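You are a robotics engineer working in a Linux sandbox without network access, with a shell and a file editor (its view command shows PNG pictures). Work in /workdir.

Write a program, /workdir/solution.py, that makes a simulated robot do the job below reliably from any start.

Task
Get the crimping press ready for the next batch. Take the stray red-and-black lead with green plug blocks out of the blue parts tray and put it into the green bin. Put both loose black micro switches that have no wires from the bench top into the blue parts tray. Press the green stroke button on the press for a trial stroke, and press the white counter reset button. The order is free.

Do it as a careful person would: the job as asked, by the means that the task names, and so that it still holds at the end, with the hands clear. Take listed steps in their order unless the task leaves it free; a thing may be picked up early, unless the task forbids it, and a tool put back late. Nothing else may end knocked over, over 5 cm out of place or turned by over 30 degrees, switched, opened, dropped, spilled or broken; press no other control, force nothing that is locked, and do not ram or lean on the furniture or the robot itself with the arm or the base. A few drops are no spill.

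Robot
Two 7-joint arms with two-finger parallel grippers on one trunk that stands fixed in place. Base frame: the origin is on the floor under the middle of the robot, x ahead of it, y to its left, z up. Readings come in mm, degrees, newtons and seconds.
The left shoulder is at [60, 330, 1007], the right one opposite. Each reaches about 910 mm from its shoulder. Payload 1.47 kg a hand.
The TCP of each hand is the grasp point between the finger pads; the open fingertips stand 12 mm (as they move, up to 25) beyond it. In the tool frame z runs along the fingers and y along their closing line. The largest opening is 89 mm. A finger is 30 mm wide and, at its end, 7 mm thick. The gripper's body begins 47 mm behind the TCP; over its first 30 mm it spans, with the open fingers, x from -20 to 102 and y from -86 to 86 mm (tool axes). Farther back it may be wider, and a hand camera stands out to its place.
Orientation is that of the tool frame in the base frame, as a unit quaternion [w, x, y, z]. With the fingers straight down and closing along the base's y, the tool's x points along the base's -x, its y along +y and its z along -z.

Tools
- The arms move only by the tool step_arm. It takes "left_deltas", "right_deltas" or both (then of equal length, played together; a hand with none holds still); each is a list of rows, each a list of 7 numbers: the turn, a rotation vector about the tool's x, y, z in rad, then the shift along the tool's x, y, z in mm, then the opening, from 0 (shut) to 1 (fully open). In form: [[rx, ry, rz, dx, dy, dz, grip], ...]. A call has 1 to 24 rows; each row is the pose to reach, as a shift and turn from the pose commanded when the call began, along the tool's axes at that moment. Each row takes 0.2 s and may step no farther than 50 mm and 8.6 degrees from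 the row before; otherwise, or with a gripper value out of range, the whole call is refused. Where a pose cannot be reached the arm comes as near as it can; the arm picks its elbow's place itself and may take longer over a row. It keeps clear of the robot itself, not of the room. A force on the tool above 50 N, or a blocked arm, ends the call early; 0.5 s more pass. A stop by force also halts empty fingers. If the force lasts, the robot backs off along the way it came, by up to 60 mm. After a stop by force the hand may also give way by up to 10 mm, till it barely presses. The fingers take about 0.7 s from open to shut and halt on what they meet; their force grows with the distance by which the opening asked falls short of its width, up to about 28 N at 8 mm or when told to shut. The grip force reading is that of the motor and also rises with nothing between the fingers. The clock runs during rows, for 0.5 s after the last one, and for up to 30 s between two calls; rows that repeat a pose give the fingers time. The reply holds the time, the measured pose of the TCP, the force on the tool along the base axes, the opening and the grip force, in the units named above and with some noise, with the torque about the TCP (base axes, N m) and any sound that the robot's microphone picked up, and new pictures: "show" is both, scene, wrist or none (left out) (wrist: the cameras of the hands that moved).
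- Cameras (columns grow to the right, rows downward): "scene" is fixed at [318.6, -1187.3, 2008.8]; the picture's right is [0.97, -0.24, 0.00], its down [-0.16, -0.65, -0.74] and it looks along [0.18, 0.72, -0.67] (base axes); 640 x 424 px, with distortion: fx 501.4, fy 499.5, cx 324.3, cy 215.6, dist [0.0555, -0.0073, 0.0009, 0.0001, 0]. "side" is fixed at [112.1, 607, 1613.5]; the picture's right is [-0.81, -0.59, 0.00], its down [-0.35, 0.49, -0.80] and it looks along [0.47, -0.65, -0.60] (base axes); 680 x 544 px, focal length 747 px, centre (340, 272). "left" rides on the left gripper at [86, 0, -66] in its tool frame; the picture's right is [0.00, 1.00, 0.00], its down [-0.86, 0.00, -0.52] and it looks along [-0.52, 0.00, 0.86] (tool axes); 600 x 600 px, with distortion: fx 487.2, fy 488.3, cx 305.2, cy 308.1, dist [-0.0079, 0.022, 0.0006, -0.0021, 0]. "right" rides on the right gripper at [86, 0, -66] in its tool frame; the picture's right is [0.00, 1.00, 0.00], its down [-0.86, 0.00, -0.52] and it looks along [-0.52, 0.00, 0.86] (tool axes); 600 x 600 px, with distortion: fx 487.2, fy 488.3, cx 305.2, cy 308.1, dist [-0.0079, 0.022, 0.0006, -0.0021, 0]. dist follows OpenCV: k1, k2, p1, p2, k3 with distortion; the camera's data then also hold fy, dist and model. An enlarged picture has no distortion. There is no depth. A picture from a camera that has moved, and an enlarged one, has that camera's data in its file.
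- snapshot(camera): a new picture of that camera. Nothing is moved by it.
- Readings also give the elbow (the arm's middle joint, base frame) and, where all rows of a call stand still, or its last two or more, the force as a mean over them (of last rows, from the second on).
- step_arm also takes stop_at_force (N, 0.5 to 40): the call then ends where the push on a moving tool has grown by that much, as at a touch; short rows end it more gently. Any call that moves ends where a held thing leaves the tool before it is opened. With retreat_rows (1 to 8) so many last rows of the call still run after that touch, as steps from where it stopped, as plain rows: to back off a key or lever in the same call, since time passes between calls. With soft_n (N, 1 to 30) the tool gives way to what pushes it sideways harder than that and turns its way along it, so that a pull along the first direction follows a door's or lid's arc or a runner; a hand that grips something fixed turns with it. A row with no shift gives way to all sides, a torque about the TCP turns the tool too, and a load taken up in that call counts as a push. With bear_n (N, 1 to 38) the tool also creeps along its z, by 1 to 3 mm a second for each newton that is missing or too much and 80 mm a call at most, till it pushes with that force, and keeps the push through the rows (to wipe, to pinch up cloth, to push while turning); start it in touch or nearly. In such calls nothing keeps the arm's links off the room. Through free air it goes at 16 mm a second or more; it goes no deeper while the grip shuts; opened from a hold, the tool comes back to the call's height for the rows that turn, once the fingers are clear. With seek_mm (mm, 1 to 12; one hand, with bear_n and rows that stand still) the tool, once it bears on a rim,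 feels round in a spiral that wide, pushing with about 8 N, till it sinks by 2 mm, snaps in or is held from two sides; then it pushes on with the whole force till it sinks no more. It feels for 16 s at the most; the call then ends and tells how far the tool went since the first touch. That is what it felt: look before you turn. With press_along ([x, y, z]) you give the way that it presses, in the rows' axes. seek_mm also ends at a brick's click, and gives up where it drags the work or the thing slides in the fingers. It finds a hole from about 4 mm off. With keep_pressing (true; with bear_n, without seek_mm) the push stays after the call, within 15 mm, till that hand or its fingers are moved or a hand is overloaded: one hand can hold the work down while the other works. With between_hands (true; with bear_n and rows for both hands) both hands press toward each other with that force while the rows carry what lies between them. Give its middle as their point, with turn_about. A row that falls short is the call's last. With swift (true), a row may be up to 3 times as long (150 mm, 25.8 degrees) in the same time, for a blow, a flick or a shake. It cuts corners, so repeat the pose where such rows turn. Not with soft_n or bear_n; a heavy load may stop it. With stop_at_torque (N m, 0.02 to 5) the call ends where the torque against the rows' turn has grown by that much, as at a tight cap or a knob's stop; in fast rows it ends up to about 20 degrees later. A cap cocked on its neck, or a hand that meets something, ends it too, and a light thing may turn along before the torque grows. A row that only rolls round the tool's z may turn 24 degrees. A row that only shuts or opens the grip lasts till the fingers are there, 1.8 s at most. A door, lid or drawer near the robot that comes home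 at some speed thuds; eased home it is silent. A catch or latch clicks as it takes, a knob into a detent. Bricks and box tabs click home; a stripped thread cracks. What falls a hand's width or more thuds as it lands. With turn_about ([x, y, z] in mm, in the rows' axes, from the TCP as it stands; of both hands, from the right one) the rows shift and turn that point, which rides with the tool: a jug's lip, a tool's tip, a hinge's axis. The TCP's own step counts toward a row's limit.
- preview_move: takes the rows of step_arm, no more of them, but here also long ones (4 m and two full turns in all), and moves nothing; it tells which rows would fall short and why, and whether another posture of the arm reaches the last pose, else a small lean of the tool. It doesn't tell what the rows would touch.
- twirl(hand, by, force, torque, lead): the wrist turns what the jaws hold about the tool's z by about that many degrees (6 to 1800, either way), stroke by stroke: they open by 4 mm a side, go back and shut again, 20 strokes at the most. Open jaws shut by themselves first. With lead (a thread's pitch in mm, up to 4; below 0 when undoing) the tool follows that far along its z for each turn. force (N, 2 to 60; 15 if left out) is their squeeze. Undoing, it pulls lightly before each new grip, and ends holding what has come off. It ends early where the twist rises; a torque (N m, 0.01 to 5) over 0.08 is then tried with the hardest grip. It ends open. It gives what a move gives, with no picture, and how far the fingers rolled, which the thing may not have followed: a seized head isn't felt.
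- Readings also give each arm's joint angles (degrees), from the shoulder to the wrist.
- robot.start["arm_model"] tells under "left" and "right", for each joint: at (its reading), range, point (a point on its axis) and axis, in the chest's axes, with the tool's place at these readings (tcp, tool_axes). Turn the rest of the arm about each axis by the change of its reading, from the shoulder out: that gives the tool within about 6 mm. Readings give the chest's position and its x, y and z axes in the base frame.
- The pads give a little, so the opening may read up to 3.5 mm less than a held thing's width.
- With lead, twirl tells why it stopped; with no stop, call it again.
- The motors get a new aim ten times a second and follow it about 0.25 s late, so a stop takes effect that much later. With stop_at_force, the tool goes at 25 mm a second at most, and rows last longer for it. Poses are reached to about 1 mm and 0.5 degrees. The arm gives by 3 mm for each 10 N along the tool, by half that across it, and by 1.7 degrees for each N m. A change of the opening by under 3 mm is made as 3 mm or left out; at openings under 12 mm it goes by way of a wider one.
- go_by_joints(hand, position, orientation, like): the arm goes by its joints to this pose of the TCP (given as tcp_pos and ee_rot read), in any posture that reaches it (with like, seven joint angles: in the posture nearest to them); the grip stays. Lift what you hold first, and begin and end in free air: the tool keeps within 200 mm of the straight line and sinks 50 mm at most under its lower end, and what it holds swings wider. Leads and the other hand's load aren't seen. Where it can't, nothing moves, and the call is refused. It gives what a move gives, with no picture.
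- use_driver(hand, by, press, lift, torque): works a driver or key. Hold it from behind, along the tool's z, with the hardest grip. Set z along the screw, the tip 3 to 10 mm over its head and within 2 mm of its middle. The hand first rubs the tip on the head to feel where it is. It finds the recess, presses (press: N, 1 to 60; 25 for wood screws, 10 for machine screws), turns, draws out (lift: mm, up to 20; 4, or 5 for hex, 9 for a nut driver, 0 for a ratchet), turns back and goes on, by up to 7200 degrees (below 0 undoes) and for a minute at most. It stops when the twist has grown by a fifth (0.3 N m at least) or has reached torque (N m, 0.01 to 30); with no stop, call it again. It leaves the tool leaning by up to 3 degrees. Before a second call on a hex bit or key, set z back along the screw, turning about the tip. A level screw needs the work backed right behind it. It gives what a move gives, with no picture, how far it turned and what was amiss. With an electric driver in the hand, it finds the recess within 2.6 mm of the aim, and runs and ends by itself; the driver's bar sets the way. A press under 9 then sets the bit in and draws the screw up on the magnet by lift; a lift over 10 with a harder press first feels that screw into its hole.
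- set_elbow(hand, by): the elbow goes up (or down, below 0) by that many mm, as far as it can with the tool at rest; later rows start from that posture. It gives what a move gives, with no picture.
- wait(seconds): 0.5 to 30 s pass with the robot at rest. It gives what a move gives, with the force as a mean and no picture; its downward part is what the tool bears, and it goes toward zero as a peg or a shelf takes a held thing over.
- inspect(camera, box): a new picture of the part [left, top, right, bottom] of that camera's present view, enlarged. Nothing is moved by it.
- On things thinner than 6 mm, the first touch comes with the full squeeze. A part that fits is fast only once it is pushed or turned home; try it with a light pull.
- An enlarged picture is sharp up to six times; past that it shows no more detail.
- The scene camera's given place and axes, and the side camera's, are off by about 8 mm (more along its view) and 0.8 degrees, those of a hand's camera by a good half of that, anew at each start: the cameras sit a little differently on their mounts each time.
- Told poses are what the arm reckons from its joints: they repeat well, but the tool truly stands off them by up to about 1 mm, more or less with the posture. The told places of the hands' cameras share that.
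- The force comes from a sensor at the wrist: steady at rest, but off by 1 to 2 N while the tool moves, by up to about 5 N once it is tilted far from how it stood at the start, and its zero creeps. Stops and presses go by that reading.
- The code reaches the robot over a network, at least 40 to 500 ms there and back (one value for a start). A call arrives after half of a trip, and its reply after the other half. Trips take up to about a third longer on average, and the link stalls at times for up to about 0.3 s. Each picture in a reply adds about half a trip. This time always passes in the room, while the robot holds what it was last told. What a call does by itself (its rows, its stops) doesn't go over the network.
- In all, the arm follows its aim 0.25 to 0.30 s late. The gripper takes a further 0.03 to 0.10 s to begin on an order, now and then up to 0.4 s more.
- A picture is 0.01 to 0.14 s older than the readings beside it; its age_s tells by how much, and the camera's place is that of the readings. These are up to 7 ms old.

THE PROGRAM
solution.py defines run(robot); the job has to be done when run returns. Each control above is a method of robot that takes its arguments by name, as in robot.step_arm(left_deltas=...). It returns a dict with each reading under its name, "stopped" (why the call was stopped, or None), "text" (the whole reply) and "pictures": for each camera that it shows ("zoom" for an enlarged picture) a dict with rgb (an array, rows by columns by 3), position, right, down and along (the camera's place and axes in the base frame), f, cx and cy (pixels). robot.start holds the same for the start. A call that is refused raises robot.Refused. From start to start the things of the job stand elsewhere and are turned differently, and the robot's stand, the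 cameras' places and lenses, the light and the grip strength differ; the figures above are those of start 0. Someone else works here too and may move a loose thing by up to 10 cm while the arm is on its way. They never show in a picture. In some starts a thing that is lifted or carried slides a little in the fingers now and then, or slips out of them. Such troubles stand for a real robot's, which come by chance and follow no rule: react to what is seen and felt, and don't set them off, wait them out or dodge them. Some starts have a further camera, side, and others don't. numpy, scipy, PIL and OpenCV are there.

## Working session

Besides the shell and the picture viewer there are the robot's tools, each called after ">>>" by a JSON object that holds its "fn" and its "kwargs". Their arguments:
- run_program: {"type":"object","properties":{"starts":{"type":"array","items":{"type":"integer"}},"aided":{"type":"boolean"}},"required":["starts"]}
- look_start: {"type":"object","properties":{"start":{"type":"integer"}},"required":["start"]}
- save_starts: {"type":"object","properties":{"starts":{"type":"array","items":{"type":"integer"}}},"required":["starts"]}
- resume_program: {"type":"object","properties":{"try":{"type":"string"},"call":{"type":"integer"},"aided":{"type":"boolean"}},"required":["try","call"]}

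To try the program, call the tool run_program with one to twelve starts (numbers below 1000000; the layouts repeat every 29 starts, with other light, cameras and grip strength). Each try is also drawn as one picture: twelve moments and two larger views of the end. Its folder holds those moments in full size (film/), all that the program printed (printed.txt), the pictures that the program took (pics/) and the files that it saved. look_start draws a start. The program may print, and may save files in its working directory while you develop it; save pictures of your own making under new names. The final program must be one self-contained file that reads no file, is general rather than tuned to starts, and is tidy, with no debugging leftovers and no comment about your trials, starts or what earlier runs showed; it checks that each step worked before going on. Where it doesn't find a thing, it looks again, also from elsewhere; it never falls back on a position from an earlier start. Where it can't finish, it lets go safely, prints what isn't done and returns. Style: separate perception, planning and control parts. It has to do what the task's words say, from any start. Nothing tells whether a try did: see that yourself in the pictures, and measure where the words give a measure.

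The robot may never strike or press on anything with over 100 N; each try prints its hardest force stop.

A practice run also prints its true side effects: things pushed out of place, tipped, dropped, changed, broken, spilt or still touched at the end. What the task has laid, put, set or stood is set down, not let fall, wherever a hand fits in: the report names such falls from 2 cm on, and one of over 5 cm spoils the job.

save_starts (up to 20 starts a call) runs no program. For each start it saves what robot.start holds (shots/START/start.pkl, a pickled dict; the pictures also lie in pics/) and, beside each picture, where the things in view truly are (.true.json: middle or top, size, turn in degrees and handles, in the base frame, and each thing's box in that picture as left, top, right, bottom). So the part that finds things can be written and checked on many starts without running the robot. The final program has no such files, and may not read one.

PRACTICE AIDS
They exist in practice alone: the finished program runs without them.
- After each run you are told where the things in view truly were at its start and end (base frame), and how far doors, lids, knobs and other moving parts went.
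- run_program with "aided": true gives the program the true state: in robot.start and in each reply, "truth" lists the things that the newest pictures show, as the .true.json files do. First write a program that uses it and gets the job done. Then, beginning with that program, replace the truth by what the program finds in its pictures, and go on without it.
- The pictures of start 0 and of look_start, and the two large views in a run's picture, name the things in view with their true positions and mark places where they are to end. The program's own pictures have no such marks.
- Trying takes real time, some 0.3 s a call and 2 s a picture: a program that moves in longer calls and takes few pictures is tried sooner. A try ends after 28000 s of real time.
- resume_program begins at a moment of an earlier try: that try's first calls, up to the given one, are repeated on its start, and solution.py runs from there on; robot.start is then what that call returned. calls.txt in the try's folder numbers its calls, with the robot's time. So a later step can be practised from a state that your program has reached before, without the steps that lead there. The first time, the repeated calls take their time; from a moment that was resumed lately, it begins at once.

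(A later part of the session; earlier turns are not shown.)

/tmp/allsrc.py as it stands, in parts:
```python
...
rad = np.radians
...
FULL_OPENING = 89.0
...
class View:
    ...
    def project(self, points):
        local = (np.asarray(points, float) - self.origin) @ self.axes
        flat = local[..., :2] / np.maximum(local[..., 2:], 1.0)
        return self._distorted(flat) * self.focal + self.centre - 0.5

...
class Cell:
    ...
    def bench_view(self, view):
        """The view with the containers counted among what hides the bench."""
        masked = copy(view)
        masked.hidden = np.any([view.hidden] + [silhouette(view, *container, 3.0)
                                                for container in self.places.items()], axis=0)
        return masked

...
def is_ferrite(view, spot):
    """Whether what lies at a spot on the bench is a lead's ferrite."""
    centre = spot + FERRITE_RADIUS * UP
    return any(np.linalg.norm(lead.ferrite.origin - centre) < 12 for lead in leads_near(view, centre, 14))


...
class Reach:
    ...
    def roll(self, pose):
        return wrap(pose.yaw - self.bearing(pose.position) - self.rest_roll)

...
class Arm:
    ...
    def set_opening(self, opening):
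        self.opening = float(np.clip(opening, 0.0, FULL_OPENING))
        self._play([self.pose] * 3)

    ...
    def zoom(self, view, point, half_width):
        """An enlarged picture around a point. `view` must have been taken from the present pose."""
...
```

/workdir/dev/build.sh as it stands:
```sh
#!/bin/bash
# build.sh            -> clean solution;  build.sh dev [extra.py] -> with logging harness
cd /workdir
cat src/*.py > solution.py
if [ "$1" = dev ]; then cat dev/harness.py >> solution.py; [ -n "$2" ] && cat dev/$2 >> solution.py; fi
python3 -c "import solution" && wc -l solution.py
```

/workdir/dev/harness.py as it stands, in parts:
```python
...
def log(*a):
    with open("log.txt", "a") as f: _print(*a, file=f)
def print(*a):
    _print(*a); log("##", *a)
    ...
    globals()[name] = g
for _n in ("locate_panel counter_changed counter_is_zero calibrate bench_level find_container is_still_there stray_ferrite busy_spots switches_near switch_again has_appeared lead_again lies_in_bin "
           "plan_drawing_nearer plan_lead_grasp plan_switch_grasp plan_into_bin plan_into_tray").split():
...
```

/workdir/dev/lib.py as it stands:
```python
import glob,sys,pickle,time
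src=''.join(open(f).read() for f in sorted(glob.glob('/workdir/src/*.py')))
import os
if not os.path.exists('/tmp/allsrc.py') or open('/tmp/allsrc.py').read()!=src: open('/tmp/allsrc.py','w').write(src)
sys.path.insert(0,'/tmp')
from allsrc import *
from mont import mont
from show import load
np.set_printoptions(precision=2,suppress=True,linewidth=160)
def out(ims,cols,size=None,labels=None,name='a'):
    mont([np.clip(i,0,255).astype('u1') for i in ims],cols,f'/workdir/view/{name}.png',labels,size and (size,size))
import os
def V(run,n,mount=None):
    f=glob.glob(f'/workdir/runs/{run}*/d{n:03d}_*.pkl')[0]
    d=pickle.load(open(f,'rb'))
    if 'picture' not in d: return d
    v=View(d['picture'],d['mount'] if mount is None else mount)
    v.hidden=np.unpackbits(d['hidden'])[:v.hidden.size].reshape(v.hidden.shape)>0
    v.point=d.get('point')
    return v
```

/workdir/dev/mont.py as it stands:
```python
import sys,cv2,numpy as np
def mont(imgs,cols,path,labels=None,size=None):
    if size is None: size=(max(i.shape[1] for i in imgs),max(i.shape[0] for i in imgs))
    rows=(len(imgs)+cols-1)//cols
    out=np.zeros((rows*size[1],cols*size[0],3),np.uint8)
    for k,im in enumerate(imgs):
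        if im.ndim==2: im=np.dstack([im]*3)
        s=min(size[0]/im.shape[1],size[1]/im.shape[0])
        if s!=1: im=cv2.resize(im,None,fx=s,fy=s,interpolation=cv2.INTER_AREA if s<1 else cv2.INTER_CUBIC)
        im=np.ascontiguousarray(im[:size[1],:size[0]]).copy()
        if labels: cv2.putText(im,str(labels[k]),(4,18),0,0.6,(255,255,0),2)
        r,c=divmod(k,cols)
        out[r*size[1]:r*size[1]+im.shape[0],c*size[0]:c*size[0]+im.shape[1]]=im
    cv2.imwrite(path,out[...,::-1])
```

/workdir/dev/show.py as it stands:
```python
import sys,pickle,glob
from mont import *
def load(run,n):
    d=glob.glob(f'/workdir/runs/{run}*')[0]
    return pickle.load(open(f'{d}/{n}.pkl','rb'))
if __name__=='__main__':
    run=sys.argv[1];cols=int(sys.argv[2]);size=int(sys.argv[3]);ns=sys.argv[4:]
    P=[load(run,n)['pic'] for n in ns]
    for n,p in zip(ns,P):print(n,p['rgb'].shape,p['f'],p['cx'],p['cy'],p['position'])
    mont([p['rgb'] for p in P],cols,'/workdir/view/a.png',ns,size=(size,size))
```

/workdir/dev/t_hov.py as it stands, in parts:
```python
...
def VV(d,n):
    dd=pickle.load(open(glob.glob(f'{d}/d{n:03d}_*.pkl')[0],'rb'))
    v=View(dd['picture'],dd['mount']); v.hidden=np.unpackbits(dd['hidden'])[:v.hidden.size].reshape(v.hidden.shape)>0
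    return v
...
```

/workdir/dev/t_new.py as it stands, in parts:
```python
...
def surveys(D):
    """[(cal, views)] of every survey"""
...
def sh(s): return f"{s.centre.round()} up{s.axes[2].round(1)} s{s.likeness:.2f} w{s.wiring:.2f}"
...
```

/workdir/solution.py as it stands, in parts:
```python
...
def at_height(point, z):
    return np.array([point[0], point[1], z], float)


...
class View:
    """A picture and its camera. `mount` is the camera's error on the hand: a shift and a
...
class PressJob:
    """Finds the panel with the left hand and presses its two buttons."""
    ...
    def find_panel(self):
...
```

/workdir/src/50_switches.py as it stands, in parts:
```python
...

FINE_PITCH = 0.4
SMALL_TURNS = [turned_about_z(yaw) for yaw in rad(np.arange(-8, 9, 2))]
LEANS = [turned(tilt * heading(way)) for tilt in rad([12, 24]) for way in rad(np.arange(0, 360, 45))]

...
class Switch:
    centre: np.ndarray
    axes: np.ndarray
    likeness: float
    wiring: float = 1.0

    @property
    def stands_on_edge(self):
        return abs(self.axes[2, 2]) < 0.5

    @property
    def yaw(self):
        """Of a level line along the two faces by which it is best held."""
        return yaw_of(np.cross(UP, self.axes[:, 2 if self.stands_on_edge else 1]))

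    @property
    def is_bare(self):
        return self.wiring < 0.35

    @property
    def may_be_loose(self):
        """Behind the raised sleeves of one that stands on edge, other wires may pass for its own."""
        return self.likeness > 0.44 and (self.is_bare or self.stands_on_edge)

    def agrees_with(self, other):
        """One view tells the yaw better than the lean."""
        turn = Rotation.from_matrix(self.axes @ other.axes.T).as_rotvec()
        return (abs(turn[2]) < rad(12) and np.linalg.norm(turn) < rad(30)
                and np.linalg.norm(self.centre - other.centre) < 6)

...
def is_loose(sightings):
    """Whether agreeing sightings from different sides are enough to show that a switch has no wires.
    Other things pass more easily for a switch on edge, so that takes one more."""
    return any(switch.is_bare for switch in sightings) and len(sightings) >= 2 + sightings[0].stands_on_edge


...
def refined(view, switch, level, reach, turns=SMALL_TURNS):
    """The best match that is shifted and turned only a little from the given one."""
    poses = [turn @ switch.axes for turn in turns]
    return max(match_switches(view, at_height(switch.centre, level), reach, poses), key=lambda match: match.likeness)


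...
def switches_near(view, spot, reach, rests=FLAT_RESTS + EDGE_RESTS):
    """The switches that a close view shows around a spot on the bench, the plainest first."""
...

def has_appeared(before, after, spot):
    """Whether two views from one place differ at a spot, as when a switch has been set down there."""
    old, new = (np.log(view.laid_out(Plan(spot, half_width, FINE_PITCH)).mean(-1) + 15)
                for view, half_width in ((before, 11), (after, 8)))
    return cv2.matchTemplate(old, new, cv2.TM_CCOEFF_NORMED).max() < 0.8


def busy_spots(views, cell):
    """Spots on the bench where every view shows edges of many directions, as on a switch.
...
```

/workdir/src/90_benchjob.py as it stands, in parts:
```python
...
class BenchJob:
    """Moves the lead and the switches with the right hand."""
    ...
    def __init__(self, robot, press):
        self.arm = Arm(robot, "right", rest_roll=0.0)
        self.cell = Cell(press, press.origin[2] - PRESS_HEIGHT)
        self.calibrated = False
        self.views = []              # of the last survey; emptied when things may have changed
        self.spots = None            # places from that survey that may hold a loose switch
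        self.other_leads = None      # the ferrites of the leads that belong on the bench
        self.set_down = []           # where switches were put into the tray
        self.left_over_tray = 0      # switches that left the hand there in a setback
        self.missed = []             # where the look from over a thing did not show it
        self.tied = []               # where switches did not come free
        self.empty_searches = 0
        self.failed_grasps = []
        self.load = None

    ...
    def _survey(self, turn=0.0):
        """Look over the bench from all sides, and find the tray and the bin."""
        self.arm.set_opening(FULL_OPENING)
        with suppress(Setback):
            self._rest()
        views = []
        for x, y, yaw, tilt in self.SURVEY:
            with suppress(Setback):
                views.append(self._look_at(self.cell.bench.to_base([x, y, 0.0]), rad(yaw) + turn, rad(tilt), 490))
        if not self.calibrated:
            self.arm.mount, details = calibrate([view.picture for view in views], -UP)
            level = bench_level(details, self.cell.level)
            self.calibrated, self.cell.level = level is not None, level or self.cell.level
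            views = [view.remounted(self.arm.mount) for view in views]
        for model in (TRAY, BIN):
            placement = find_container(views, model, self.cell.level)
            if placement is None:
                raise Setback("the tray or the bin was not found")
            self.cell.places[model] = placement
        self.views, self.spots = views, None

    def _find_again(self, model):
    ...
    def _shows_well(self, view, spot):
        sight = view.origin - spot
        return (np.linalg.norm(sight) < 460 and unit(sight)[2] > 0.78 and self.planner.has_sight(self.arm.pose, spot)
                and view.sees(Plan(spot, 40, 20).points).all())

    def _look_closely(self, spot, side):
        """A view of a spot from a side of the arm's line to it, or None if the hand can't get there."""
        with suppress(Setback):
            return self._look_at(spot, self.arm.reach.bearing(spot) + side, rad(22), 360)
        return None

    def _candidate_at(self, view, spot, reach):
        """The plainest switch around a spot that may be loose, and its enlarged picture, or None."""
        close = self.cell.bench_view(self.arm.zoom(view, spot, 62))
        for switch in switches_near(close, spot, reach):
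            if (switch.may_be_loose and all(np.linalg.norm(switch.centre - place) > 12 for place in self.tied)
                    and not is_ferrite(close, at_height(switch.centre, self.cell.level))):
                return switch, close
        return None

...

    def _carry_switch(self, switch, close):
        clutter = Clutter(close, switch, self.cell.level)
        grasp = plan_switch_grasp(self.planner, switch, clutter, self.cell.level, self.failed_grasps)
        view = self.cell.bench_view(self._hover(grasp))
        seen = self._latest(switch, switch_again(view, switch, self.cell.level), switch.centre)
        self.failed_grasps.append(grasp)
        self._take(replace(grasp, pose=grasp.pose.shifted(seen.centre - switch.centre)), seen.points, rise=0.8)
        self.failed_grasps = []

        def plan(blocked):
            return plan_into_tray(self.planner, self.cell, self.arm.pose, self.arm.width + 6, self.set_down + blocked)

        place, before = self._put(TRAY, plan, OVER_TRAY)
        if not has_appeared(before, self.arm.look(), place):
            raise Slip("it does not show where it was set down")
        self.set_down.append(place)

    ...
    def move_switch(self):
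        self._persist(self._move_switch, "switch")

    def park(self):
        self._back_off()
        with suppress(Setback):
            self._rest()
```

View /workdir/view/a.png

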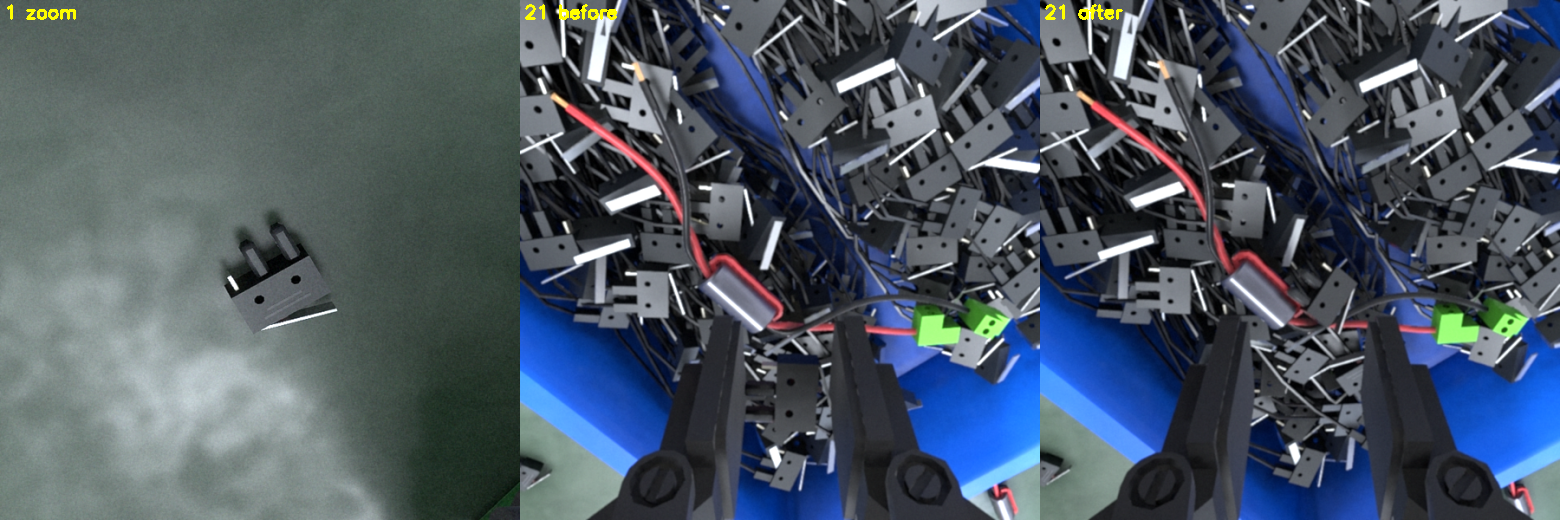

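```bash
cd /workdir; python - <<'EOF'
def sub(f,a,b):
    s=open(f).read(); assert s.count(a)==1,(f,a,s.count(a)); open(f,'w').write(s.replace(a,b))
F='src/50_switches.py'
sub(F,'''    wiring: float = 1.0
''','''    wiring: float = 1.0
    is_new: bool = False             # it has come to its place since the first survey
''')
sub(F,'''        return self.wiring < 0.35
''','''        """One that has fallen may have other wires running under its sleeves."""
        return self.wiring < (PLAIN_WIRING if self.is_new else FAINT_WIRING)
''')
sub(F,'''        """Behind the raised sleeves of one that stands on edge, other wires may pass for its own."""
        return self.likeness > 0.44 and (self.is_bare or self.stands_on_edge)
''','''        """From one side, shadows or wires behind raised sleeves may pass for wires of its own."""
        return self.likeness > 0.44 and (self.wiring < PLAIN_WIRING or self.stands_on_edge or self.is_new)
''')
sub(F,'''FINE_PITCH = 0.4
''','''FINE_PITCH = 0.4
FAINT_WIRING, PLAIN_WIRING = 0.35, 0.65
''')
sub(F,'''    Other things pass more easily for a switch on edge, so that takes one more."""
    return any(switch.is_bare for switch in sightings) and len(sightings) >= 2 + sightings[0].stands_on_edge
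''','''    On edge, its sleeves show clear from few sides, and other things pass more easily for it."""
    bare = sum(switch.is_bare for switch in sightings)
    return bare >= 1 and len(sightings) >= 3 if sightings[0].stands_on_edge else bare >= 2
''')
sub(F,'''def has_appeared(before''','''def has_arrived(switch, level, earlier, later):
    """Whether the views of a survey show a switch much more plainly than those of an earlier one."""
    before, now = (max(refined(view, switch, level, reach=4.0, turns=[np.eye(3)]).likeness for view in views)
                   for views in (earlier, later))
    return now > before + 0.2


def has_appeared(before''')
F='src/90_benchjob.py'
sub(F,'''        self.spots = None            # places from that survey that may hold a loose switch
''','''        self.spots = None            # places from that survey that may hold a loose switch
        self.first_views = []        # of the first survey
''')
sub(F,'''        self.views, self.spots = views, None
''','''        self.views, self.spots, self.first_views = views, None, self.first_views or views
''')
sub(F,'''        for switch in switches_near(close, spot, reach):
''','''        for switch in switches_near(close, spot, reach):
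            switch.is_new = has_arrived(switch, self.cell.level, self.first_views, self.views)
''')
s=open('dev/harness.py').read()
s=s.replace('switch_again has_appeared','switch_again has_arrived has_appeared'); open('dev/harness.py','w').write(s)
EOF
cat > dev/x10.py <<'EOF'

# ---- practice only: one switch, from a resumed moment, with the first survey of the earlier try ----
import glob as _glob, os as _os
def _first(D):
    c = sorted(_glob.glob(D + "/d*_cal.pkl"))[0]; n = int(_os.path.basename(c)[1:4]); mount = _pk.load(open(c, "rb"))["mount"]; vs = []
    for k in range(n - 7, n):
        d = _pk.load(open(_glob.glob(f"{D}/d{k:03d}_look_right.pkl")[0], "rb")); v = View(d["picture"], mount)
        v.hidden = np.unpackbits(d["hidden"])[:v.hidden.size].reshape(v.hidden.shape) > 0; vs.append(v)
    return vs
def run(robot):
    press = PressJob(robot); press.find_panel(); press.park()
    bench = BenchJob(robot, press.panel.press)
    bench.first_views, bench.ATTEMPTS = _first(open("/workdir/dev/resume.txt").read().strip()), 3
    try: bench.move_switch()
    except Unfinished as e: print("Not done", e)
    bench.park()
EOF
dev/build.sh dev x10.py
cd dev; cat > t_new2.py <<'EOF'
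from t_new import *
for run,P in {'025_start8':[464,62,764],'025_start27':[505,-71,755],'025_start5':[487,176,758],'025_start22':[518,24,761]}.items():
    D='/workdir/runs/'+run; P=np.array(P,float); S=surveys(D); level=S[0][1]['level']; print(run)
    for n in [int(m) for m in re.findall(r'lostzoom (\d+)',open(D+'/log.txt').read())][1::2]:
        for s in switches_near(VV(D,n),at_height(P,level),30):
            t=time.time(); r=[has_arrived(s,level,S[0][2],k[2]) for k in S[-2:]]
            print('  ',n,'**' if np.linalg.norm((s.centre-P)[:2])<7 else '  ',sh(s),r,f'{time.time()-t:.2f}')
EOF
timeout 400 python t_new2.py; for s in 8 27 22 5; do t=$(grep -A4 "## DROP" ../runs/025_start$s/log.txt | grep -oE " t[0-9]+" | tail -1 | tr -d ' t'); echo $s $t $(awk -v t=$t '$2>t+1' ../runs/025_start$s/calls.txt | head -3); done
```

```text
1982 solution.py
025_start8
   167    [444.  64. 758.] up[ 0.  0. -1.] s0.65 w0.90 [False, False] 0.29
   167 ** [464.  60. 758.] up[ 0.  0. -1.] s0.61 w0.39 [True, True] 0.28
   167    [452.  35. 758.] up[0. 0. 1.] s0.50 w0.39 [False, False] 0.29
   167    [450.  83. 765.] up[0. 1. 0.] s0.41 w0.71 [False, False] 0.36
   171    [445.  64. 758.] up[ 0.  0. -1.] s0.62 w0.92 [False, False] 0.38
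   171 ** [463.  66. 758.] up[ 0.  0. -1.] s0.58 w0.41 [True, True] 0.33
   171    [452.  35. 758.] up[0. 0. 1.] s0.51 w0.77 [False, False] 0.30
   171    [458.  88. 765.] up[0. 1. 0.] s0.34 w0.91 [False, False] 0.39
   171    [495.  56. 765.] up[0. 1. 0.] s0.32 w0.96 [False, False] 0.45
025_start27
   144    [501. -45. 751.] up[ 0.  0. -1.] s0.65 w0.87 [False, False] 0.33
   144 ** [505. -72. 751.] up[0. 0. 1.] s0.67 w0.62 [True, True] 0.37
   144    [514. -54. 759.] up[0.7 0.8 0. ] s0.47 w0.47 [False, False] 0.31
   148    [501. -46. 751.] up[ 0.  0. -1.] s0.73 w0.90 [False, False] 0.36
   148 ** [505. -72. 751.] up[0. 0. 1.] s0.64 w0.37 [True, True] 0.33
   148    [509. -56. 751.] up[ 0.  0. -1.] s0.36 w0.10 [False, False] 0.31
025_start5
   189    [498. 154. 750.] up[ 0.  0. -1.] s0.56 w0.76 [False, False] 0.35
   189    [502. 184. 750.] up[0. 0. 1.] s0.41 w0.67 [False, False] 0.28
   189    [488. 189. 758.] up[0.7 0.8 0. ] s0.37 w0.01 [False, False] 0.30
   189    [469. 178. 756.] up[-1.   0.3  0. ] s0.32 w0.51 [False, False] 0.36
   193    [498. 154. 750.] up[ 0.  0. -1.] s0.68 w0.23 [False, False] 0.38
   193    [502. 185. 750.] up[0. 0. 1.] s0.54 w0.84 [False, False] 0.29
   193    [500. 203. 757.] up[0. 1. 0.] s0.34 w0.10 [False, False] 0.30
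   193    [513. 180. 750.] up[ 0.  0. -1.] s0.38 w0.85 [False, False] 0.34
   193 ** [485. 176. 750.] up[0. 0. 1.] s0.37 w0.25 [False, True] 0.25
   193    [481. 164. 758.] up[0.7 0.8 0. ] s0.33 w0.29 [False, False] 0.29
025_start22
   152    [500.   3. 756.] up[ 0.  0. -1.] s0.64 w0.79 [False, False] 0.36
   152 ** [517.  22. 756.] up[0. 0. 1.] s0.63 w0.43 [True, True] 0.40
   152    [502.  34. 756.] up[0. 0. 1.] s0.43 w0.63 [False, False] 0.32
   152    [499.  21. 764.] up[0.7 0.8 0. ] s0.42 w0.58 [False, False] 0.24
   152    [547.  38. 762.] up[-1.   0.3  0. ] s0.34 w0.84 [False, False] 0.24
   152    [518.  41. 764.] up[0.7 0.8 0. ] s0.36 w0.77 [False, False] 0.29
   156    [500.   2. 756.] up[ 0.  0. -1.] s0.75 w0.93 [False, False] 0.35
   156 ** [517.  28. 756.] up[0. 0. 1.] s0.66 w0.76 [True, True] 0.34
   156    [508.  12. 764.] up[0.7 0.8 0. ] s0.32 w0.34 [False, False] 0.35
   156    [548.  36. 764.] up[0.7 0.8 0. ] s0.39 w0.41 [False, False] 0.35
8 247 115 248.3 s step_arm 116 250.2 s step_arm 117 254.3 s step_arm
27 205 86 206.9 s step_arm 87 209.0 s step_arm 88 212.6 s step_arm
22 343 139 344.8 s step_arm 140 346.9 s step_arm 141 350.1 s step_arm
5 508 212 509.8 s step_arm 213 511.8 s step_arm 214 515.3 s step_arm
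```

```bash
cd /workdir; grep -n "def _candidate_at" -A12 src/90_benchjob.py; python - <<'EOF'
def sub(f,a,b):
    s=open(f).read(); assert s.count(a)==1,(f,a,s.count(a)); open(f,'w').write(s.replace(a,b))
F='src/90_benchjob.py'
sub(F,'''        """The plainest switch around a spot that may be loose, and its enlarged picture, or None."""
        close = self.cell.bench_view(self.arm.zoom(view, spot, 62))
        for switch in switches_near(close, spot, reach):
            switch.is_new = has_arrived(switch, self.cell.level, self.first_views, self.views)
''','''        """The switch around a spot that is likeliest to be loose, and its enlarged picture, or None."""
        close = self.cell.bench_view(self.arm.zoom(view, spot, 62))
        switches = [replace(switch, is_new=has_arrived(switch, self.cell.level, self.first_views, self.views))
                    for switch in switches_near(close, spot, reach)]
        for switch in sorted(switches, key=lambda switch: not switch.is_bare):
''')
EOF
dev/build.sh dev x10.py; echo /workdir/runs/025_start27 > dev/resume.txt
```

```text
296:    def _candidate_at(self, view, spot, reach):
297-        """The plainest switch around a spot that may be loose, and its enlarged picture, or None."""
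298-        close = self.cell.bench_view(self.arm.zoom(view, spot, 62))
299-        for switch in switches_near(close, spot, reach):
300-            switch.is_new = has_arrived(switch, self.cell.level, self.first_views, self.views)
301-            if (switch.may_be_loose and all(np.linalg.norm(switch.centre - place) > 12 for place in self.tied)
302-                    and not is_ferrite(close, at_height(switch.centre, self.cell.level))):
303-                return switch, close
304-        return None
305-
306-    def _confirmed(self, switch, close):
307-        """Look at a candidate from further sides. Its plainest sighting if it proves loose, else None."""
308-        found, spot = [(switch, close)], at_height(switch.centre, self.cell.level)
1983 solution.py
```

>>> {"fn": "resume_program", "kwargs": {"try": "025_start27", "call": 87, "aided": true}}

```text
start 27: the program ran to its end; ended at 404 s after 82 calls; force stops 0; side effects: none; picture: runs/026_start27/film.png
truly, at the start (base frame, mm): ferrite of the front lead middle [732.0, -60.0, 822.0], turned -78.0 degrees; parts bin middle [539.0, -555.0, 812.0], turned 179.0 degrees; spare micro switch middle [442.0, -85.0, 753.0], turned 54.0 degrees; parts tray middle [755.0, -39.0, 790.0], turned -78.0 degrees; spare micro switch middle [452.0, -331.0, 753.0], turned -83.0 degrees; stroke button middle [610.0, 198.0, 1128.0], slid to -0.0 (shut 0.0, open 4.0); counter reset button middle [610.0, 248.0, 1128.0], slid to -0.0 (shut 0.0, open 4.0); press power switch middle [606.0, 299.0, 1128.0], turned to 90.0 degrees (shut 0.0, open 90.0); terminal reel middle [569.0, 300.0, 1500.0], turned to 0.0 degrees (shut -190.0, open 360.0); press ram middle [619.0, 237.0, 944.0], slid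 to 0.0 (shut 0.0, open 30.0)
truly, at the end (base frame, mm): ferrite of the front lead middle [735.0, -60.0, 822.0], turned -78.0 degrees; parts bin middle [539.0, -555.0, 812.0], turned 179.0 degrees; spare micro switch middle [700.0, -40.0, 818.0], turned -102.0 degrees; parts tray middle [755.0, -39.0, 790.0], turned -78.0 degrees; spare micro switch middle [713.0, -133.0, 818.0], turned -82.0 degrees; stroke button middle [610.0, 198.0, 1128.0], slid to -0.0 (shut 0.0, open 4.0); counter reset button middle [610.0, 248.0, 1128.0], slid to -0.0 (shut 0.0, open 4.0); press power switch middle [606.0, 299.0, 1128.0], turned to 90.0 degrees (shut 0.0, open 90.0); terminal reel middle [569.0, 300.0, 1500.0], turned to 0.0 degrees (shut -190.0, open 360.0)
truly, parts that move: stroke button slides from 0 (shut) to 4 (open) mm: -0 at the start, -0 to -0 on the way, -0 at the end; counter reset button slides from 0 (shut) to 4 (open) mm: -0 at the start, -0 to -0 on the way, -0 at the end; press power switch turns from 0 (shut) to 90 (open) degrees: 90 at the start, 90 to 90 on the way, 90 at the end; terminal reel turns from -190 (shut) to 360 (open) degrees: 0 at the start, 0 to 0 on the way, 0 at the end; press ram slides from 0 (shut) to 30 (open) mm: 0 at the start, 0 to 0 on the way, 0 at the end; sixteenth switch lever turns from 0 (shut) to 16 (open) degrees: -0 at the start, -0 to -0 on the way, -0 at the end; ninth switch lever turns from 0 (shut) to 16 (open) degrees: -0 at the start, -0 to -0 on the way, -0 at the end; fourteenth switch lever turns from 0 (shut) to 16 (open) degrees: -0 at the start, -0 to -0 on the way, -0 at the end
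```

```bash
cd /workdir; echo /workdir/runs/025_start22 > dev/resume.txt
```

```text
(no output)
```

>>> {"fn": "resume_program", "kwargs": {"try": "025_start22", "call": 140, "aided": true}}

```text
start 22: the program ran to its end; ended at 1272 s after 318 calls; force stops 0; side effects: spare switch was dropped, not set down; spare micro switch was let fall 7 cm into its place; picture: runs/027_start22/film.png
truly, at the start (base frame, mm): ferrite of the front lead middle [725.0, -25.0, 822.0], turned -71.0 degrees; parts bin middle [545.0, -435.0, 812.0], turned -112.0 degrees; spare micro switch middle [492.0, -53.0, 753.0], turned -27.0 degrees; parts tray middle [755.0, 11.0, 790.0], turned -78.0 degrees; spare micro switch middle [428.0, -205.0, 753.0], turned 66.0 degrees; stroke button middle [610.0, 248.0, 1128.0], slid to -0.0 (shut 0.0, open 4.0); counter reset button middle [610.0, 298.0, 1128.0], slid to -0.0 (shut 0.0, open 4.0); press power switch middle [606.0, 349.0, 1128.0], turned to 90.0 degrees (shut 0.0, open 90.0); terminal reel middle [569.0, 350.0, 1500.0], turned to 0.0 degrees (shut -190.0, open 360.0); press ram middle [619.0, 287.0, 944.0], slid to 0.0 (shut 0.0, open 30.0)
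truly, at the end (base frame, mm): ferrite of the front lead middle [725.0, -25.0, 822.0], turned -71.0 degrees; parts bin middle [545.0, -435.0, 812.0], turned -112.0 degrees; spare micro switch middle [518.0, 24.0, 761.0], turned 69.0 degrees; parts tray middle [755.0, 11.0, 790.0], turned -78.0 degrees; spare micro switch middle [712.0, -84.0, 818.0], turned 66.0 degrees; stroke button middle [610.0, 248.0, 1128.0], slid to -0.0 (shut 0.0, open 4.0); counter reset button middle [610.0, 298.0, 1128.0], slid to -0.0 (shut 0.0, open 4.0); press power switch middle [606.0, 349.0, 1128.0], turned to 90.0 degrees (shut 0.0, open 90.0); terminal reel middle [569.0, 350.0, 1500.0], turned to 0.0 degrees (shut -190.0, open 360.0); press ram middle [619.0, 287.0, 944.0], slid to 0.0 (shut 0.0, open 30.0)
truly, parts that move: stroke button slides from 0 (shut) to 4 (open) mm: -0 at the start, -0 to -0 on the way, -0 at the end; counter reset button slides from 0 (shut) to 4 (open) mm: -0 at the start, -0 to -0 on the way, -0 at the end; press power switch turns from 0 (shut) to 90 (open) degrees: 90 at the start, 90 to 90 on the way, 90 at the end; terminal reel turns from -190 (shut) to 360 (open) degrees: 0 at the start, 0 to 0 on the way, 0 at the end; press ram slides from 0 (shut) to 30 (open) mm: 0 at the start, 0 to 0 on the way, 0 at the end; sixteenth switch lever turns from 0 (shut) to 16 (open) degrees: -0 at the start, -0 to -0 on the way, -0 at the end; ninth switch lever turns from 0 (shut) to 16 (open) degrees: -0 at the start, -0 to -0 on the way, -0 at the end; seventh switch lever turns from 0 (shut) to 16 (open) degrees: -0 at the start, -0 to -0 on the way, -0 at the end
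switch: no loose switch was found
switch: no loose switch was found
switch: no loose switch was found
Not done gave up after 3 attempts
```

```bash
cd /workdir; grep -E "^##|switches_near|has_arrived|zoom" runs/027_start22/log.txt | grep -E -B1 -A4 "\[ ?5(1[0-9]|2[0-4])\.[0-9 ]+ +[123][0-9]\.[0-9 ]* +7[56][0-9.]+ *\] y(6|7)[0-9] " | cut -c1-330 | head -90
```

```text
  zoom 29 [516.7  12.6 750.7]
> switches_near 3.3s [[499.9   3.  754. ] y-90 up[ 0.  0. -1.] s0.65 w0.77; [520.3  23.  756.3] y68 up[-0. -0.  1.] s0.69 w0.56]2
> has_arrived 0.2s False
> has_arrived 0.2s True
  zoom 31 [520.3  23.  750.7]
> switches_near 2.1s [[516.3  27.4 753.9] y70 up[0. 0. 1.] s0.67 w0.83]1
> has_arrived 0.2s True
  zoom 33 [ 421.7 -476.4  750.7]
> switches_near 2.3s []0
  zoom 35 [550.7  18.6 750.7]
--
  zoom 39 [513.7  26.6 750.7]
> switches_near 3.0s [[520.1  23.4 756.3] y70 up[-0. -0.  1.] s0.69 w0.45; [502.1  35.  753.9] y-112 up[0. 0. 1.] s0.52 w0.78; [503.3  21.8 762.1] y152 up[1. 1. 0.] s0.38 w0.07]3
> has_arrived 0.2s True
> has_arrived 0.2s False
> has_arrived 0.2s False
  zoom 41 [520.1  23.4 750.7]
> switches_near 2.2s [[516.1  27.8 753.9] y70 up[0. 0. 1.] s0.64 w0.83]1
> has_arrived 0.2s True
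  zoom 43 [498.7  62.6 750.7]
> switches_near 3.2s [[494.7  63.4 754. ] y-114 up[ 0.  0. -1.] s0.70 w0.86; [491.5  51.4 762.1] y-20 up[1. 1. 0.] s0.32 w0.02]2
> has_arrived 0.1s False
--
  zoom 94 [516.7   9.6 750.7]
> switches_near 3.7s [[499.5   2.8 754. ] y-90 up[ 0.  0. -1.] s0.72 w0.92; [516.7  28.4 753.9] y70 up[0. 0. 1.] s0.66 w0.75; [507.1  13.2 762.1] y92 up[1. 1. 0.] s0.34 w0.61]3
> has_arrived 0.2s False
> has_arrived 0.2s True
> has_arrived 0.2s False
  zoom 96 [516.7  28.4 750.7]
--
  zoom 104 [507.7  31.6 750.7]
> switches_near 3.4s [[516.9  27.6 753.9] y70 up[0. 0. 1.] s0.66 w0.80; [527.7  14.4 754. ] y-92 up[ 0.  0. -1.] s0.57 w0.08; [507.3  12.  762.1] y90 up[1. 1. 0.] s0.36 w0.35]3
> has_arrived 0.2s True
> has_arrived 0.2s False
> has_arrived 0.2s False
  zoom 106 [527.7  14.4 750.7]
--
  zoom 156 [516.7   9.6 750.7]
> switches_near 3.6s [[499.9   2.8 754. ] y-90 up[ 0.  0. -1.] s0.66 w0.85; [516.3  23.6 753.9] y70 up[0. 0. 1.] s0.65 w0.72]2
> has_arrived 0.2s False
> has_arrived 0.2s True
  zoom 158 [516.3  23.6 750.7]
> switches_near 2.2s [[519.9  22.8 756.3] y70 up[-0. -0.  1.] s0.69 w0.36]1
> has_arrived 0.2s True
  zoom 160 [516.3  23.6 750.7]
> switches_near 2.4s [[521.9  24.8 756.3] y70 up[ 0. -0.  1.] s0.66 w0.83]1
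> has_arrived 0.2s True
  zoom 162 [560.7   9.6 750.7]
> switches_near 2.7s [[575.9  21.6 753.9] y-86 up[0. 0. 1.] s0.74 w0.92; [566.3  -9.6 754. ] y-82 up[ 0.  0. -1.] s0.75 w0.90; [561.1  21.6 760.9] y-82 up[0. 1. 0.] s0.45 w0.94; [551.9  15.2 760.9] y172 up[0. 1. 0.] s0.41 w0.83; [562.7   8.  759.8] y100 up[-1.  0.  0.] s0.37 w0.80]5
> has_arrived 0.1s False
--
  zoom 171 [507.7  28.6 750.7]
> switches_near 3.8s [[518.1  20.6 753.9] y68 up[0. 0. 1.] s0.57 w0.08; [502.1  34.6 753.9] y-112 up[0. 0. 1.] s0.48 w0.73; [498.1  23.  762.1] y-96 up[1. 1. 0.] s0.45 w0.50; [527.7  12.2 754. ] y-94 up[ 0.  0. -1.] s0.43 w0.54; [525.3  41.  762.1] y-102 up[1. 1. 0.] s0.29 w0.85; [496.5  10.6 760.9] y84 up[ 0. -1.  0.] s0.36 w0.
> has_arrived 0.2s True
> has_arrived 0.2s False
> has_arrived 0.2s False
> has_arrived 0.2s False
```

```bash
cd /workdir; python - <<'EOF'
def sub(f,a,b):
    s=open(f).read(); assert s.count(a)==1,(f,a,s.count(a)); open(f,'w').write(s.replace(a,b))
F='src/90_benchjob.py'
s=open(F).read()
a=s.index('    def _candidate_at('); b=s.index('    def _carry_switch(')
s=s[:a]+'''    def _candidates_at(self, view, spot, reach):
        """The switches around a spot that may be loose, the likeliest first, each with its enlarged picture."""
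        close, found = self.cell.bench_view(self.arm.zoom(view, spot, 62)), []
        for switch in switches_near(close, spot, reach):
            switch.is_new = has_arrived(switch, self.cell.level, self.first_views, self.views)
            if (switch.may_be_loose and all(np.linalg.norm(switch.centre - place) > 12 for place in self.tied)
                    and not is_ferrite(close, at_height(switch.centre, self.cell.level))):
                found.append((switch, close))
        return sorted(found, key=lambda sighting: -(sighting[0].is_new + sighting[0].is_bare))

    def _confirmed(self, switch, close):
        """Look at a candidate from further sides. Its plainest sighting if it proves loose, else None."""
        found, spot = [(switch, close)], at_height(switch.centre, self.cell.level)
        for side in np.copysign(1.0, self.arm.reach.roll(self.arm.pose)) * rad([-80, -135, -25, 30, 135]):
            view = self._look_closely(spot, side)
            if view is None:
                continue
            again = [seen for seen in self._candidates_at(view, spot, switch.leeway) if seen[0].agrees_with(switch)]
            if not again:
                break
            found.append(again[0])
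            if is_loose([seen for seen, _ in found]):
                return max(found, key=lambda sighting: sighting[0].likeness)
        return None

    def _find_loose_switch(self, attempt):
        """Enlarge one spot after another until a switch proves to have no wires."""
        if self.spots is None:
            self.spots = busy_spots(self.views, self.cell)
        self.arm.set_opening(FULL_OPENING)
        view = None
        while self.spots:
            spot = self.spots.pop(0)
            if view is None or not self._shows_well(view, spot):
                view = self._look_closely(spot, rad((90, -90, 0)[attempt % 3]))
            for candidate in self._candidates_at(view, spot, 20) if view else []:
                view, found = None, self._confirmed(*candidate)
                if found:
                    return found
        return None

'''+s[b:]
open(F,'w').write(s)
F='src/50_switches.py'
sub(F,'''    def agrees_with(self, other):
''','''    @property
    def leeway(self):
        """How far apart two views may place it. One that has fallen may lie higher, on others."""
        return 11.0 if self.is_new else 6.0

    def agrees_with(self, other):
''')
sub(F,'np.linalg.norm(self.centre - other.centre) < 6)','np.linalg.norm(self.centre - other.centre) < other.leeway)')
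sub(F,'''        return bool_placeholder''','') if False else None
sub(F,'    return now > before + 0.2\n','    return bool(now > before + 0.2)\n')
EOF
dev/build.sh dev x10.py; cat dev/resume.txt
```

```text
1986 solution.py
/workdir/runs/025_start22
```

>>> {"fn": "resume_program", "kwargs": {"try": "025_start22", "call": 140, "aided": true}}

```text
start 22: the program ran to its end; ended at 594 s after 98 calls; force stops 0; side effects: none; picture: runs/028_start22/film.png
truly, at the start (base frame, mm): ferrite of the front lead middle [725.0, -25.0, 822.0], turned -71.0 degrees; parts bin middle [545.0, -435.0, 812.0], turned -112.0 degrees; spare micro switch middle [492.0, -53.0, 753.0], turned -27.0 degrees; parts tray middle [755.0, 11.0, 790.0], turned -78.0 degrees; spare micro switch middle [428.0, -205.0, 753.0], turned 66.0 degrees; stroke button middle [610.0, 248.0, 1128.0], slid to -0.0 (shut 0.0, open 4.0); counter reset button middle [610.0, 298.0, 1128.0], slid to -0.0 (shut 0.0, open 4.0); press power switch middle [606.0, 349.0, 1128.0], turned to 90.0 degrees (shut 0.0, open 90.0); terminal reel middle [569.0, 350.0, 1500.0], turned to 0.0 degrees (shut -190.0, open 360.0); press ram middle [619.0, 287.0, 944.0], slid to 0.0 (shut 0.0, open 30.0)
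truly, at the end (base frame, mm): ferrite of the front lead middle [725.0, -24.0, 822.0], turned -70.0 degrees; parts bin middle [545.0, -435.0, 812.0], turned -112.0 degrees; spare micro switch middle [738.0, -82.0, 818.0], turned 61.0 degrees; parts tray middle [755.0, 11.0, 790.0], turned -78.0 degrees; spare micro switch middle [709.0, -82.0, 818.0], turned 65.0 degrees; stroke button middle [610.0, 248.0, 1128.0], slid to -0.0 (shut 0.0, open 4.0); counter reset button middle [610.0, 298.0, 1128.0], slid to -0.0 (shut 0.0, open 4.0); press power switch middle [606.0, 349.0, 1128.0], turned to 90.0 degrees (shut 0.0, open 90.0); terminal reel middle [569.0, 350.0, 1500.0], turned to 0.0 degrees (shut -190.0, open 360.0); press ram middle [619.0, 287.0, 944.0], slid to 0.0 (shut 0.0, open 30.0)
truly, parts that move: stroke button slides from 0 (shut) to 4 (open) mm: -0 at the start, -0 to -0 on the way, -0 at the end; counter reset button slides from 0 (shut) to 4 (open) mm: -0 at the start, -0 to -0 on the way, -0 at the end; press power switch turns from 0 (shut) to 90 (open) degrees: 90 at the start, 90 to 90 on the way, 90 at the end; terminal reel turns from -190 (shut) to 360 (open) degrees: 0 at the start, 0 to 0 on the way, 0 at the end; press ram slides from 0 (shut) to 30 (open) mm: 0 at the start, 0 to 0 on the way, 0 at the end; fourth switch lever turns from 0 (shut) to 16 (open) degrees: -0 at the start, -0 to -0 on the way, -0 at the end; fifth switch lever turns from 0 (shut) to 16 (open) degrees: -0 at the start, -0 to -0 on the way, -0 at the end; sixth switch lever turns from 0 (shut) to 16 (open) degrees: -0 at the start, -0 to -0 on the way, -0 at the end
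```

```bash
cd /workdir; grep -E "^##|plan_switch|switch_again|appeared|STOP" runs/028_start22/log.txt | cut -c1-200; grep -A4 "switch_again" runs/028_start22/log.txt | tail -3 | cut -c1-150; echo /workdir/runs/025_start8 > dev/resume.txt; mkdir -p backup/028 && cp src/*.py backup/028/
```

```text
> plan_switch_grasp 1.4s [516.2  27.1 779.6] y70 lean[ 5.5 15. ] o27.3 w20.3
> switch_again 0.1s [516.8  21.7 754.4] y68 up[0. 0. 1.] s0.60 w1.00
  r t540 n24 [517.4  22.9 786.5] y70 l16 m17.5 [ 17  30  20 116   0  23 -37] F [0.3 0.1 0.9] w26.7 e [ 236 -259 1237]  STOP
  r t562 n24 [729.3 -25.6 861. ] y70 l8 m28.6 [ 19  58  12  49 -11  66 -41] F [0.5 0.1 1.5] w20.8 e [ 317 -230 1119]  STOP
  r t579 n23 [737.4 -80.8 849.9] y56 l8 m17.6 [ 15  54  10  59  -9  60 -32] F [0.5 0.4 1.5] w20.8 e [ 315 -253 1139]  STOP
> appeared_at [733.0, -90.8, 826.2]
> has_appeared 0.0s True
  r t536 n1 [515.9  19.5 797.6] y70 l16 m0.8 [ 16  28  20 117   0  23 -38] F [0.3 0.1 0.3] w26.7 e [ 228 -264 1243]  
  r t537 n1 [516.   20.2 796.9] y70 l16 m0.6 [ 16  28  20 117   0  24 -37] F [0.3 0.2 0.3] w26.7 e [ 228 -262 1243]  
  r t540 n24 [517.4  22.9 786.5] y70 l16 m17.5 [ 17  30  20 116   0  23 -37] F [0.3 0.1 0.9] w26.7 e [ 236 -259 1237]  STOP
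```

>>> {"fn": "resume_program", "kwargs": {"try": "025_start8", "call": 116, "aided": true}}

```text
start 8: the program ran to its end; ended at 979 s after 290 calls; force stops 0; side effects: none; picture: runs/029_start8/film.png
truly, at the start (base frame, mm): ferrite of the front lead middle [669.0, -19.0, 822.0], turned -73.0 degrees; parts bin middle [452.0, -551.0, 812.0], turned -59.0 degrees; spare micro switch middle [425.0, -103.0, 753.0], turned -26.0 degrees; parts tray middle [705.0, 11.0, 790.0], turned -78.0 degrees; spare micro switch middle [431.0, 3.0, 760.0], turned -114.0 degrees; stroke button middle [560.0, 248.0, 1128.0], slid to -0.0 (shut 0.0, open 4.0); counter reset button middle [560.0, 298.0, 1128.0], slid to -0.0 (shut 0.0, open 4.0); press power switch middle [556.0, 349.0, 1128.0], turned to 90.0 degrees (shut 0.0, open 90.0); terminal reel middle [519.0, 350.0, 1500.0], turned to 0.0 degrees (shut -190.0, open 360.0); press ram middle [569.0, 287.0, 944.0], slid to 0.0 (shut 0.0, open 30.0)
truly, at the end (base frame, mm): ferrite of the front lead middle [670.0, -18.0, 822.0], turned -73.0 degrees; parts bin middle [452.0, -551.0, 812.0], turned -59.0 degrees; spare micro switch middle [684.0, -50.0, 824.0], turned -34.0 degrees; parts tray middle [705.0, 11.0, 790.0], turned -78.0 degrees; spare micro switch middle [685.0, 12.0, 818.0], turned 57.0 degrees; stroke button middle [560.0, 248.0, 1128.0], slid to -0.0 (shut 0.0, open 4.0); counter reset button middle [560.0, 298.0, 1128.0], slid to -0.0 (shut 0.0, open 4.0); press power switch middle [556.0, 349.0, 1128.0], turned to 90.0 degrees (shut 0.0, open 90.0); terminal reel middle [519.0, 350.0, 1500.0], turned to 0.0 degrees (shut -190.0, open 360.0); press ram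 middle [569.0, 287.0, 944.0], slid to 0.0 (shut 0.0, open 30.0); check sheet middle [646.0, 465.0, 951.0], turned -92.0 degrees
truly, parts that move: stroke button slides from 0 (shut) to 4 (open) mm: -0 at the start, -0 to -0 on the way, -0 at the end; counter reset button slides from 0 (shut) to 4 (open) mm: -0 at the start, -0 to -0 on the way, -0 at the end; press power switch turns from 0 (shut) to 90 (open) degrees: 90 at the start, 90 to 90 on the way, 90 at the end; terminal reel turns from -190 (shut) to 360 (open) degrees: 0 at the start, 0 to 0 on the way, 0 at the end; press ram slides from 0 (shut) to 30 (open) mm: 0 at the start, 0 to 0 on the way, 0 at the end; ninth switch lever turns from 0 (shut) to 16 (open) degrees: -0 at the start, -0 to -0 on the way, -0 at the end; seventh switch lever turns from 0 (shut) to 16 (open) degrees: -0 at the start, -0 to -0 on the way, -0 at the end; fourteenth switch lever turns from 0 (shut) to 16 (open) degrees: -0 at the start, -0 to -0 on the way, -0 at the end
switch: it does not show where it was set down
switch: no loose switch was found
A switch left the hand over the tray and was not found on the bench: it is taken to be in.
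```

```bash
cd /workdir/dev; grep -B32 "does not show where" ../runs/029_start8/log.txt | cut -c1-140 | grep -E "look|STOP|appeared|plan_|switch_again"; cat > t_app.py <<'EOF'
from lib import *
from t_hov import VV
import re
ims=[];lab=[]
for D in sys.argv[1:]:
    D='/workdir/runs/'+D; L=open(D+'/log.txt').read().split('\n')
    for i,l in enumerate(L):
        if l.startswith('> appeared_at') and 'False' in L[i+1]:
            p=np.array(eval(l[14:])); looks=[int(x.split()[1]) for x in L[:i] if x.startswith('  look')][-2:]
            for n in looks:
                v=VV(D,n); im=v.rgb.copy(); cv2.circle(im,tuple(v.project(p).astype(int)),22,(255,255,0),1); ims.append(im[200:520,140:460]*1.3); lab.append(str(n))
out(ims,2,560,lab)
EOF
python t_app.py 029_start8 025_start21
```

```text
> plan_switch_grasp 1.3s [464.3  57.8 778.3] y27 lean[0. 0.] o33.0 w21.0
  look 45
> switch_again 0.1s [462.8  59.3 759. ] y33 up[ 0.  0. -1.] s0.36 w1.00
  r t486 n24 [458.3  57.4 783.1] y27 l0 m15.3 [ 34  31  11 108  -8  42  22] F [-0.4  0.2  0.9] w32.5 e [ 215 -212 1232]  STOP
> plan_into_tray 0.2s [675.4   4.9 843.6] y28 lean[0. 0.]
  look 46
  r t503 n23 [676.1   4.9 853.4] y28 l0 m21.8 [25 58  7 49 -6 74  3] F [-0.1  0.3  0.6] w20.7 e [ 306 -207 1120]  STOP
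  look 47
> appeared_at [677.1, 5.4, 833.6]
> has_appeared 0.0s False
```

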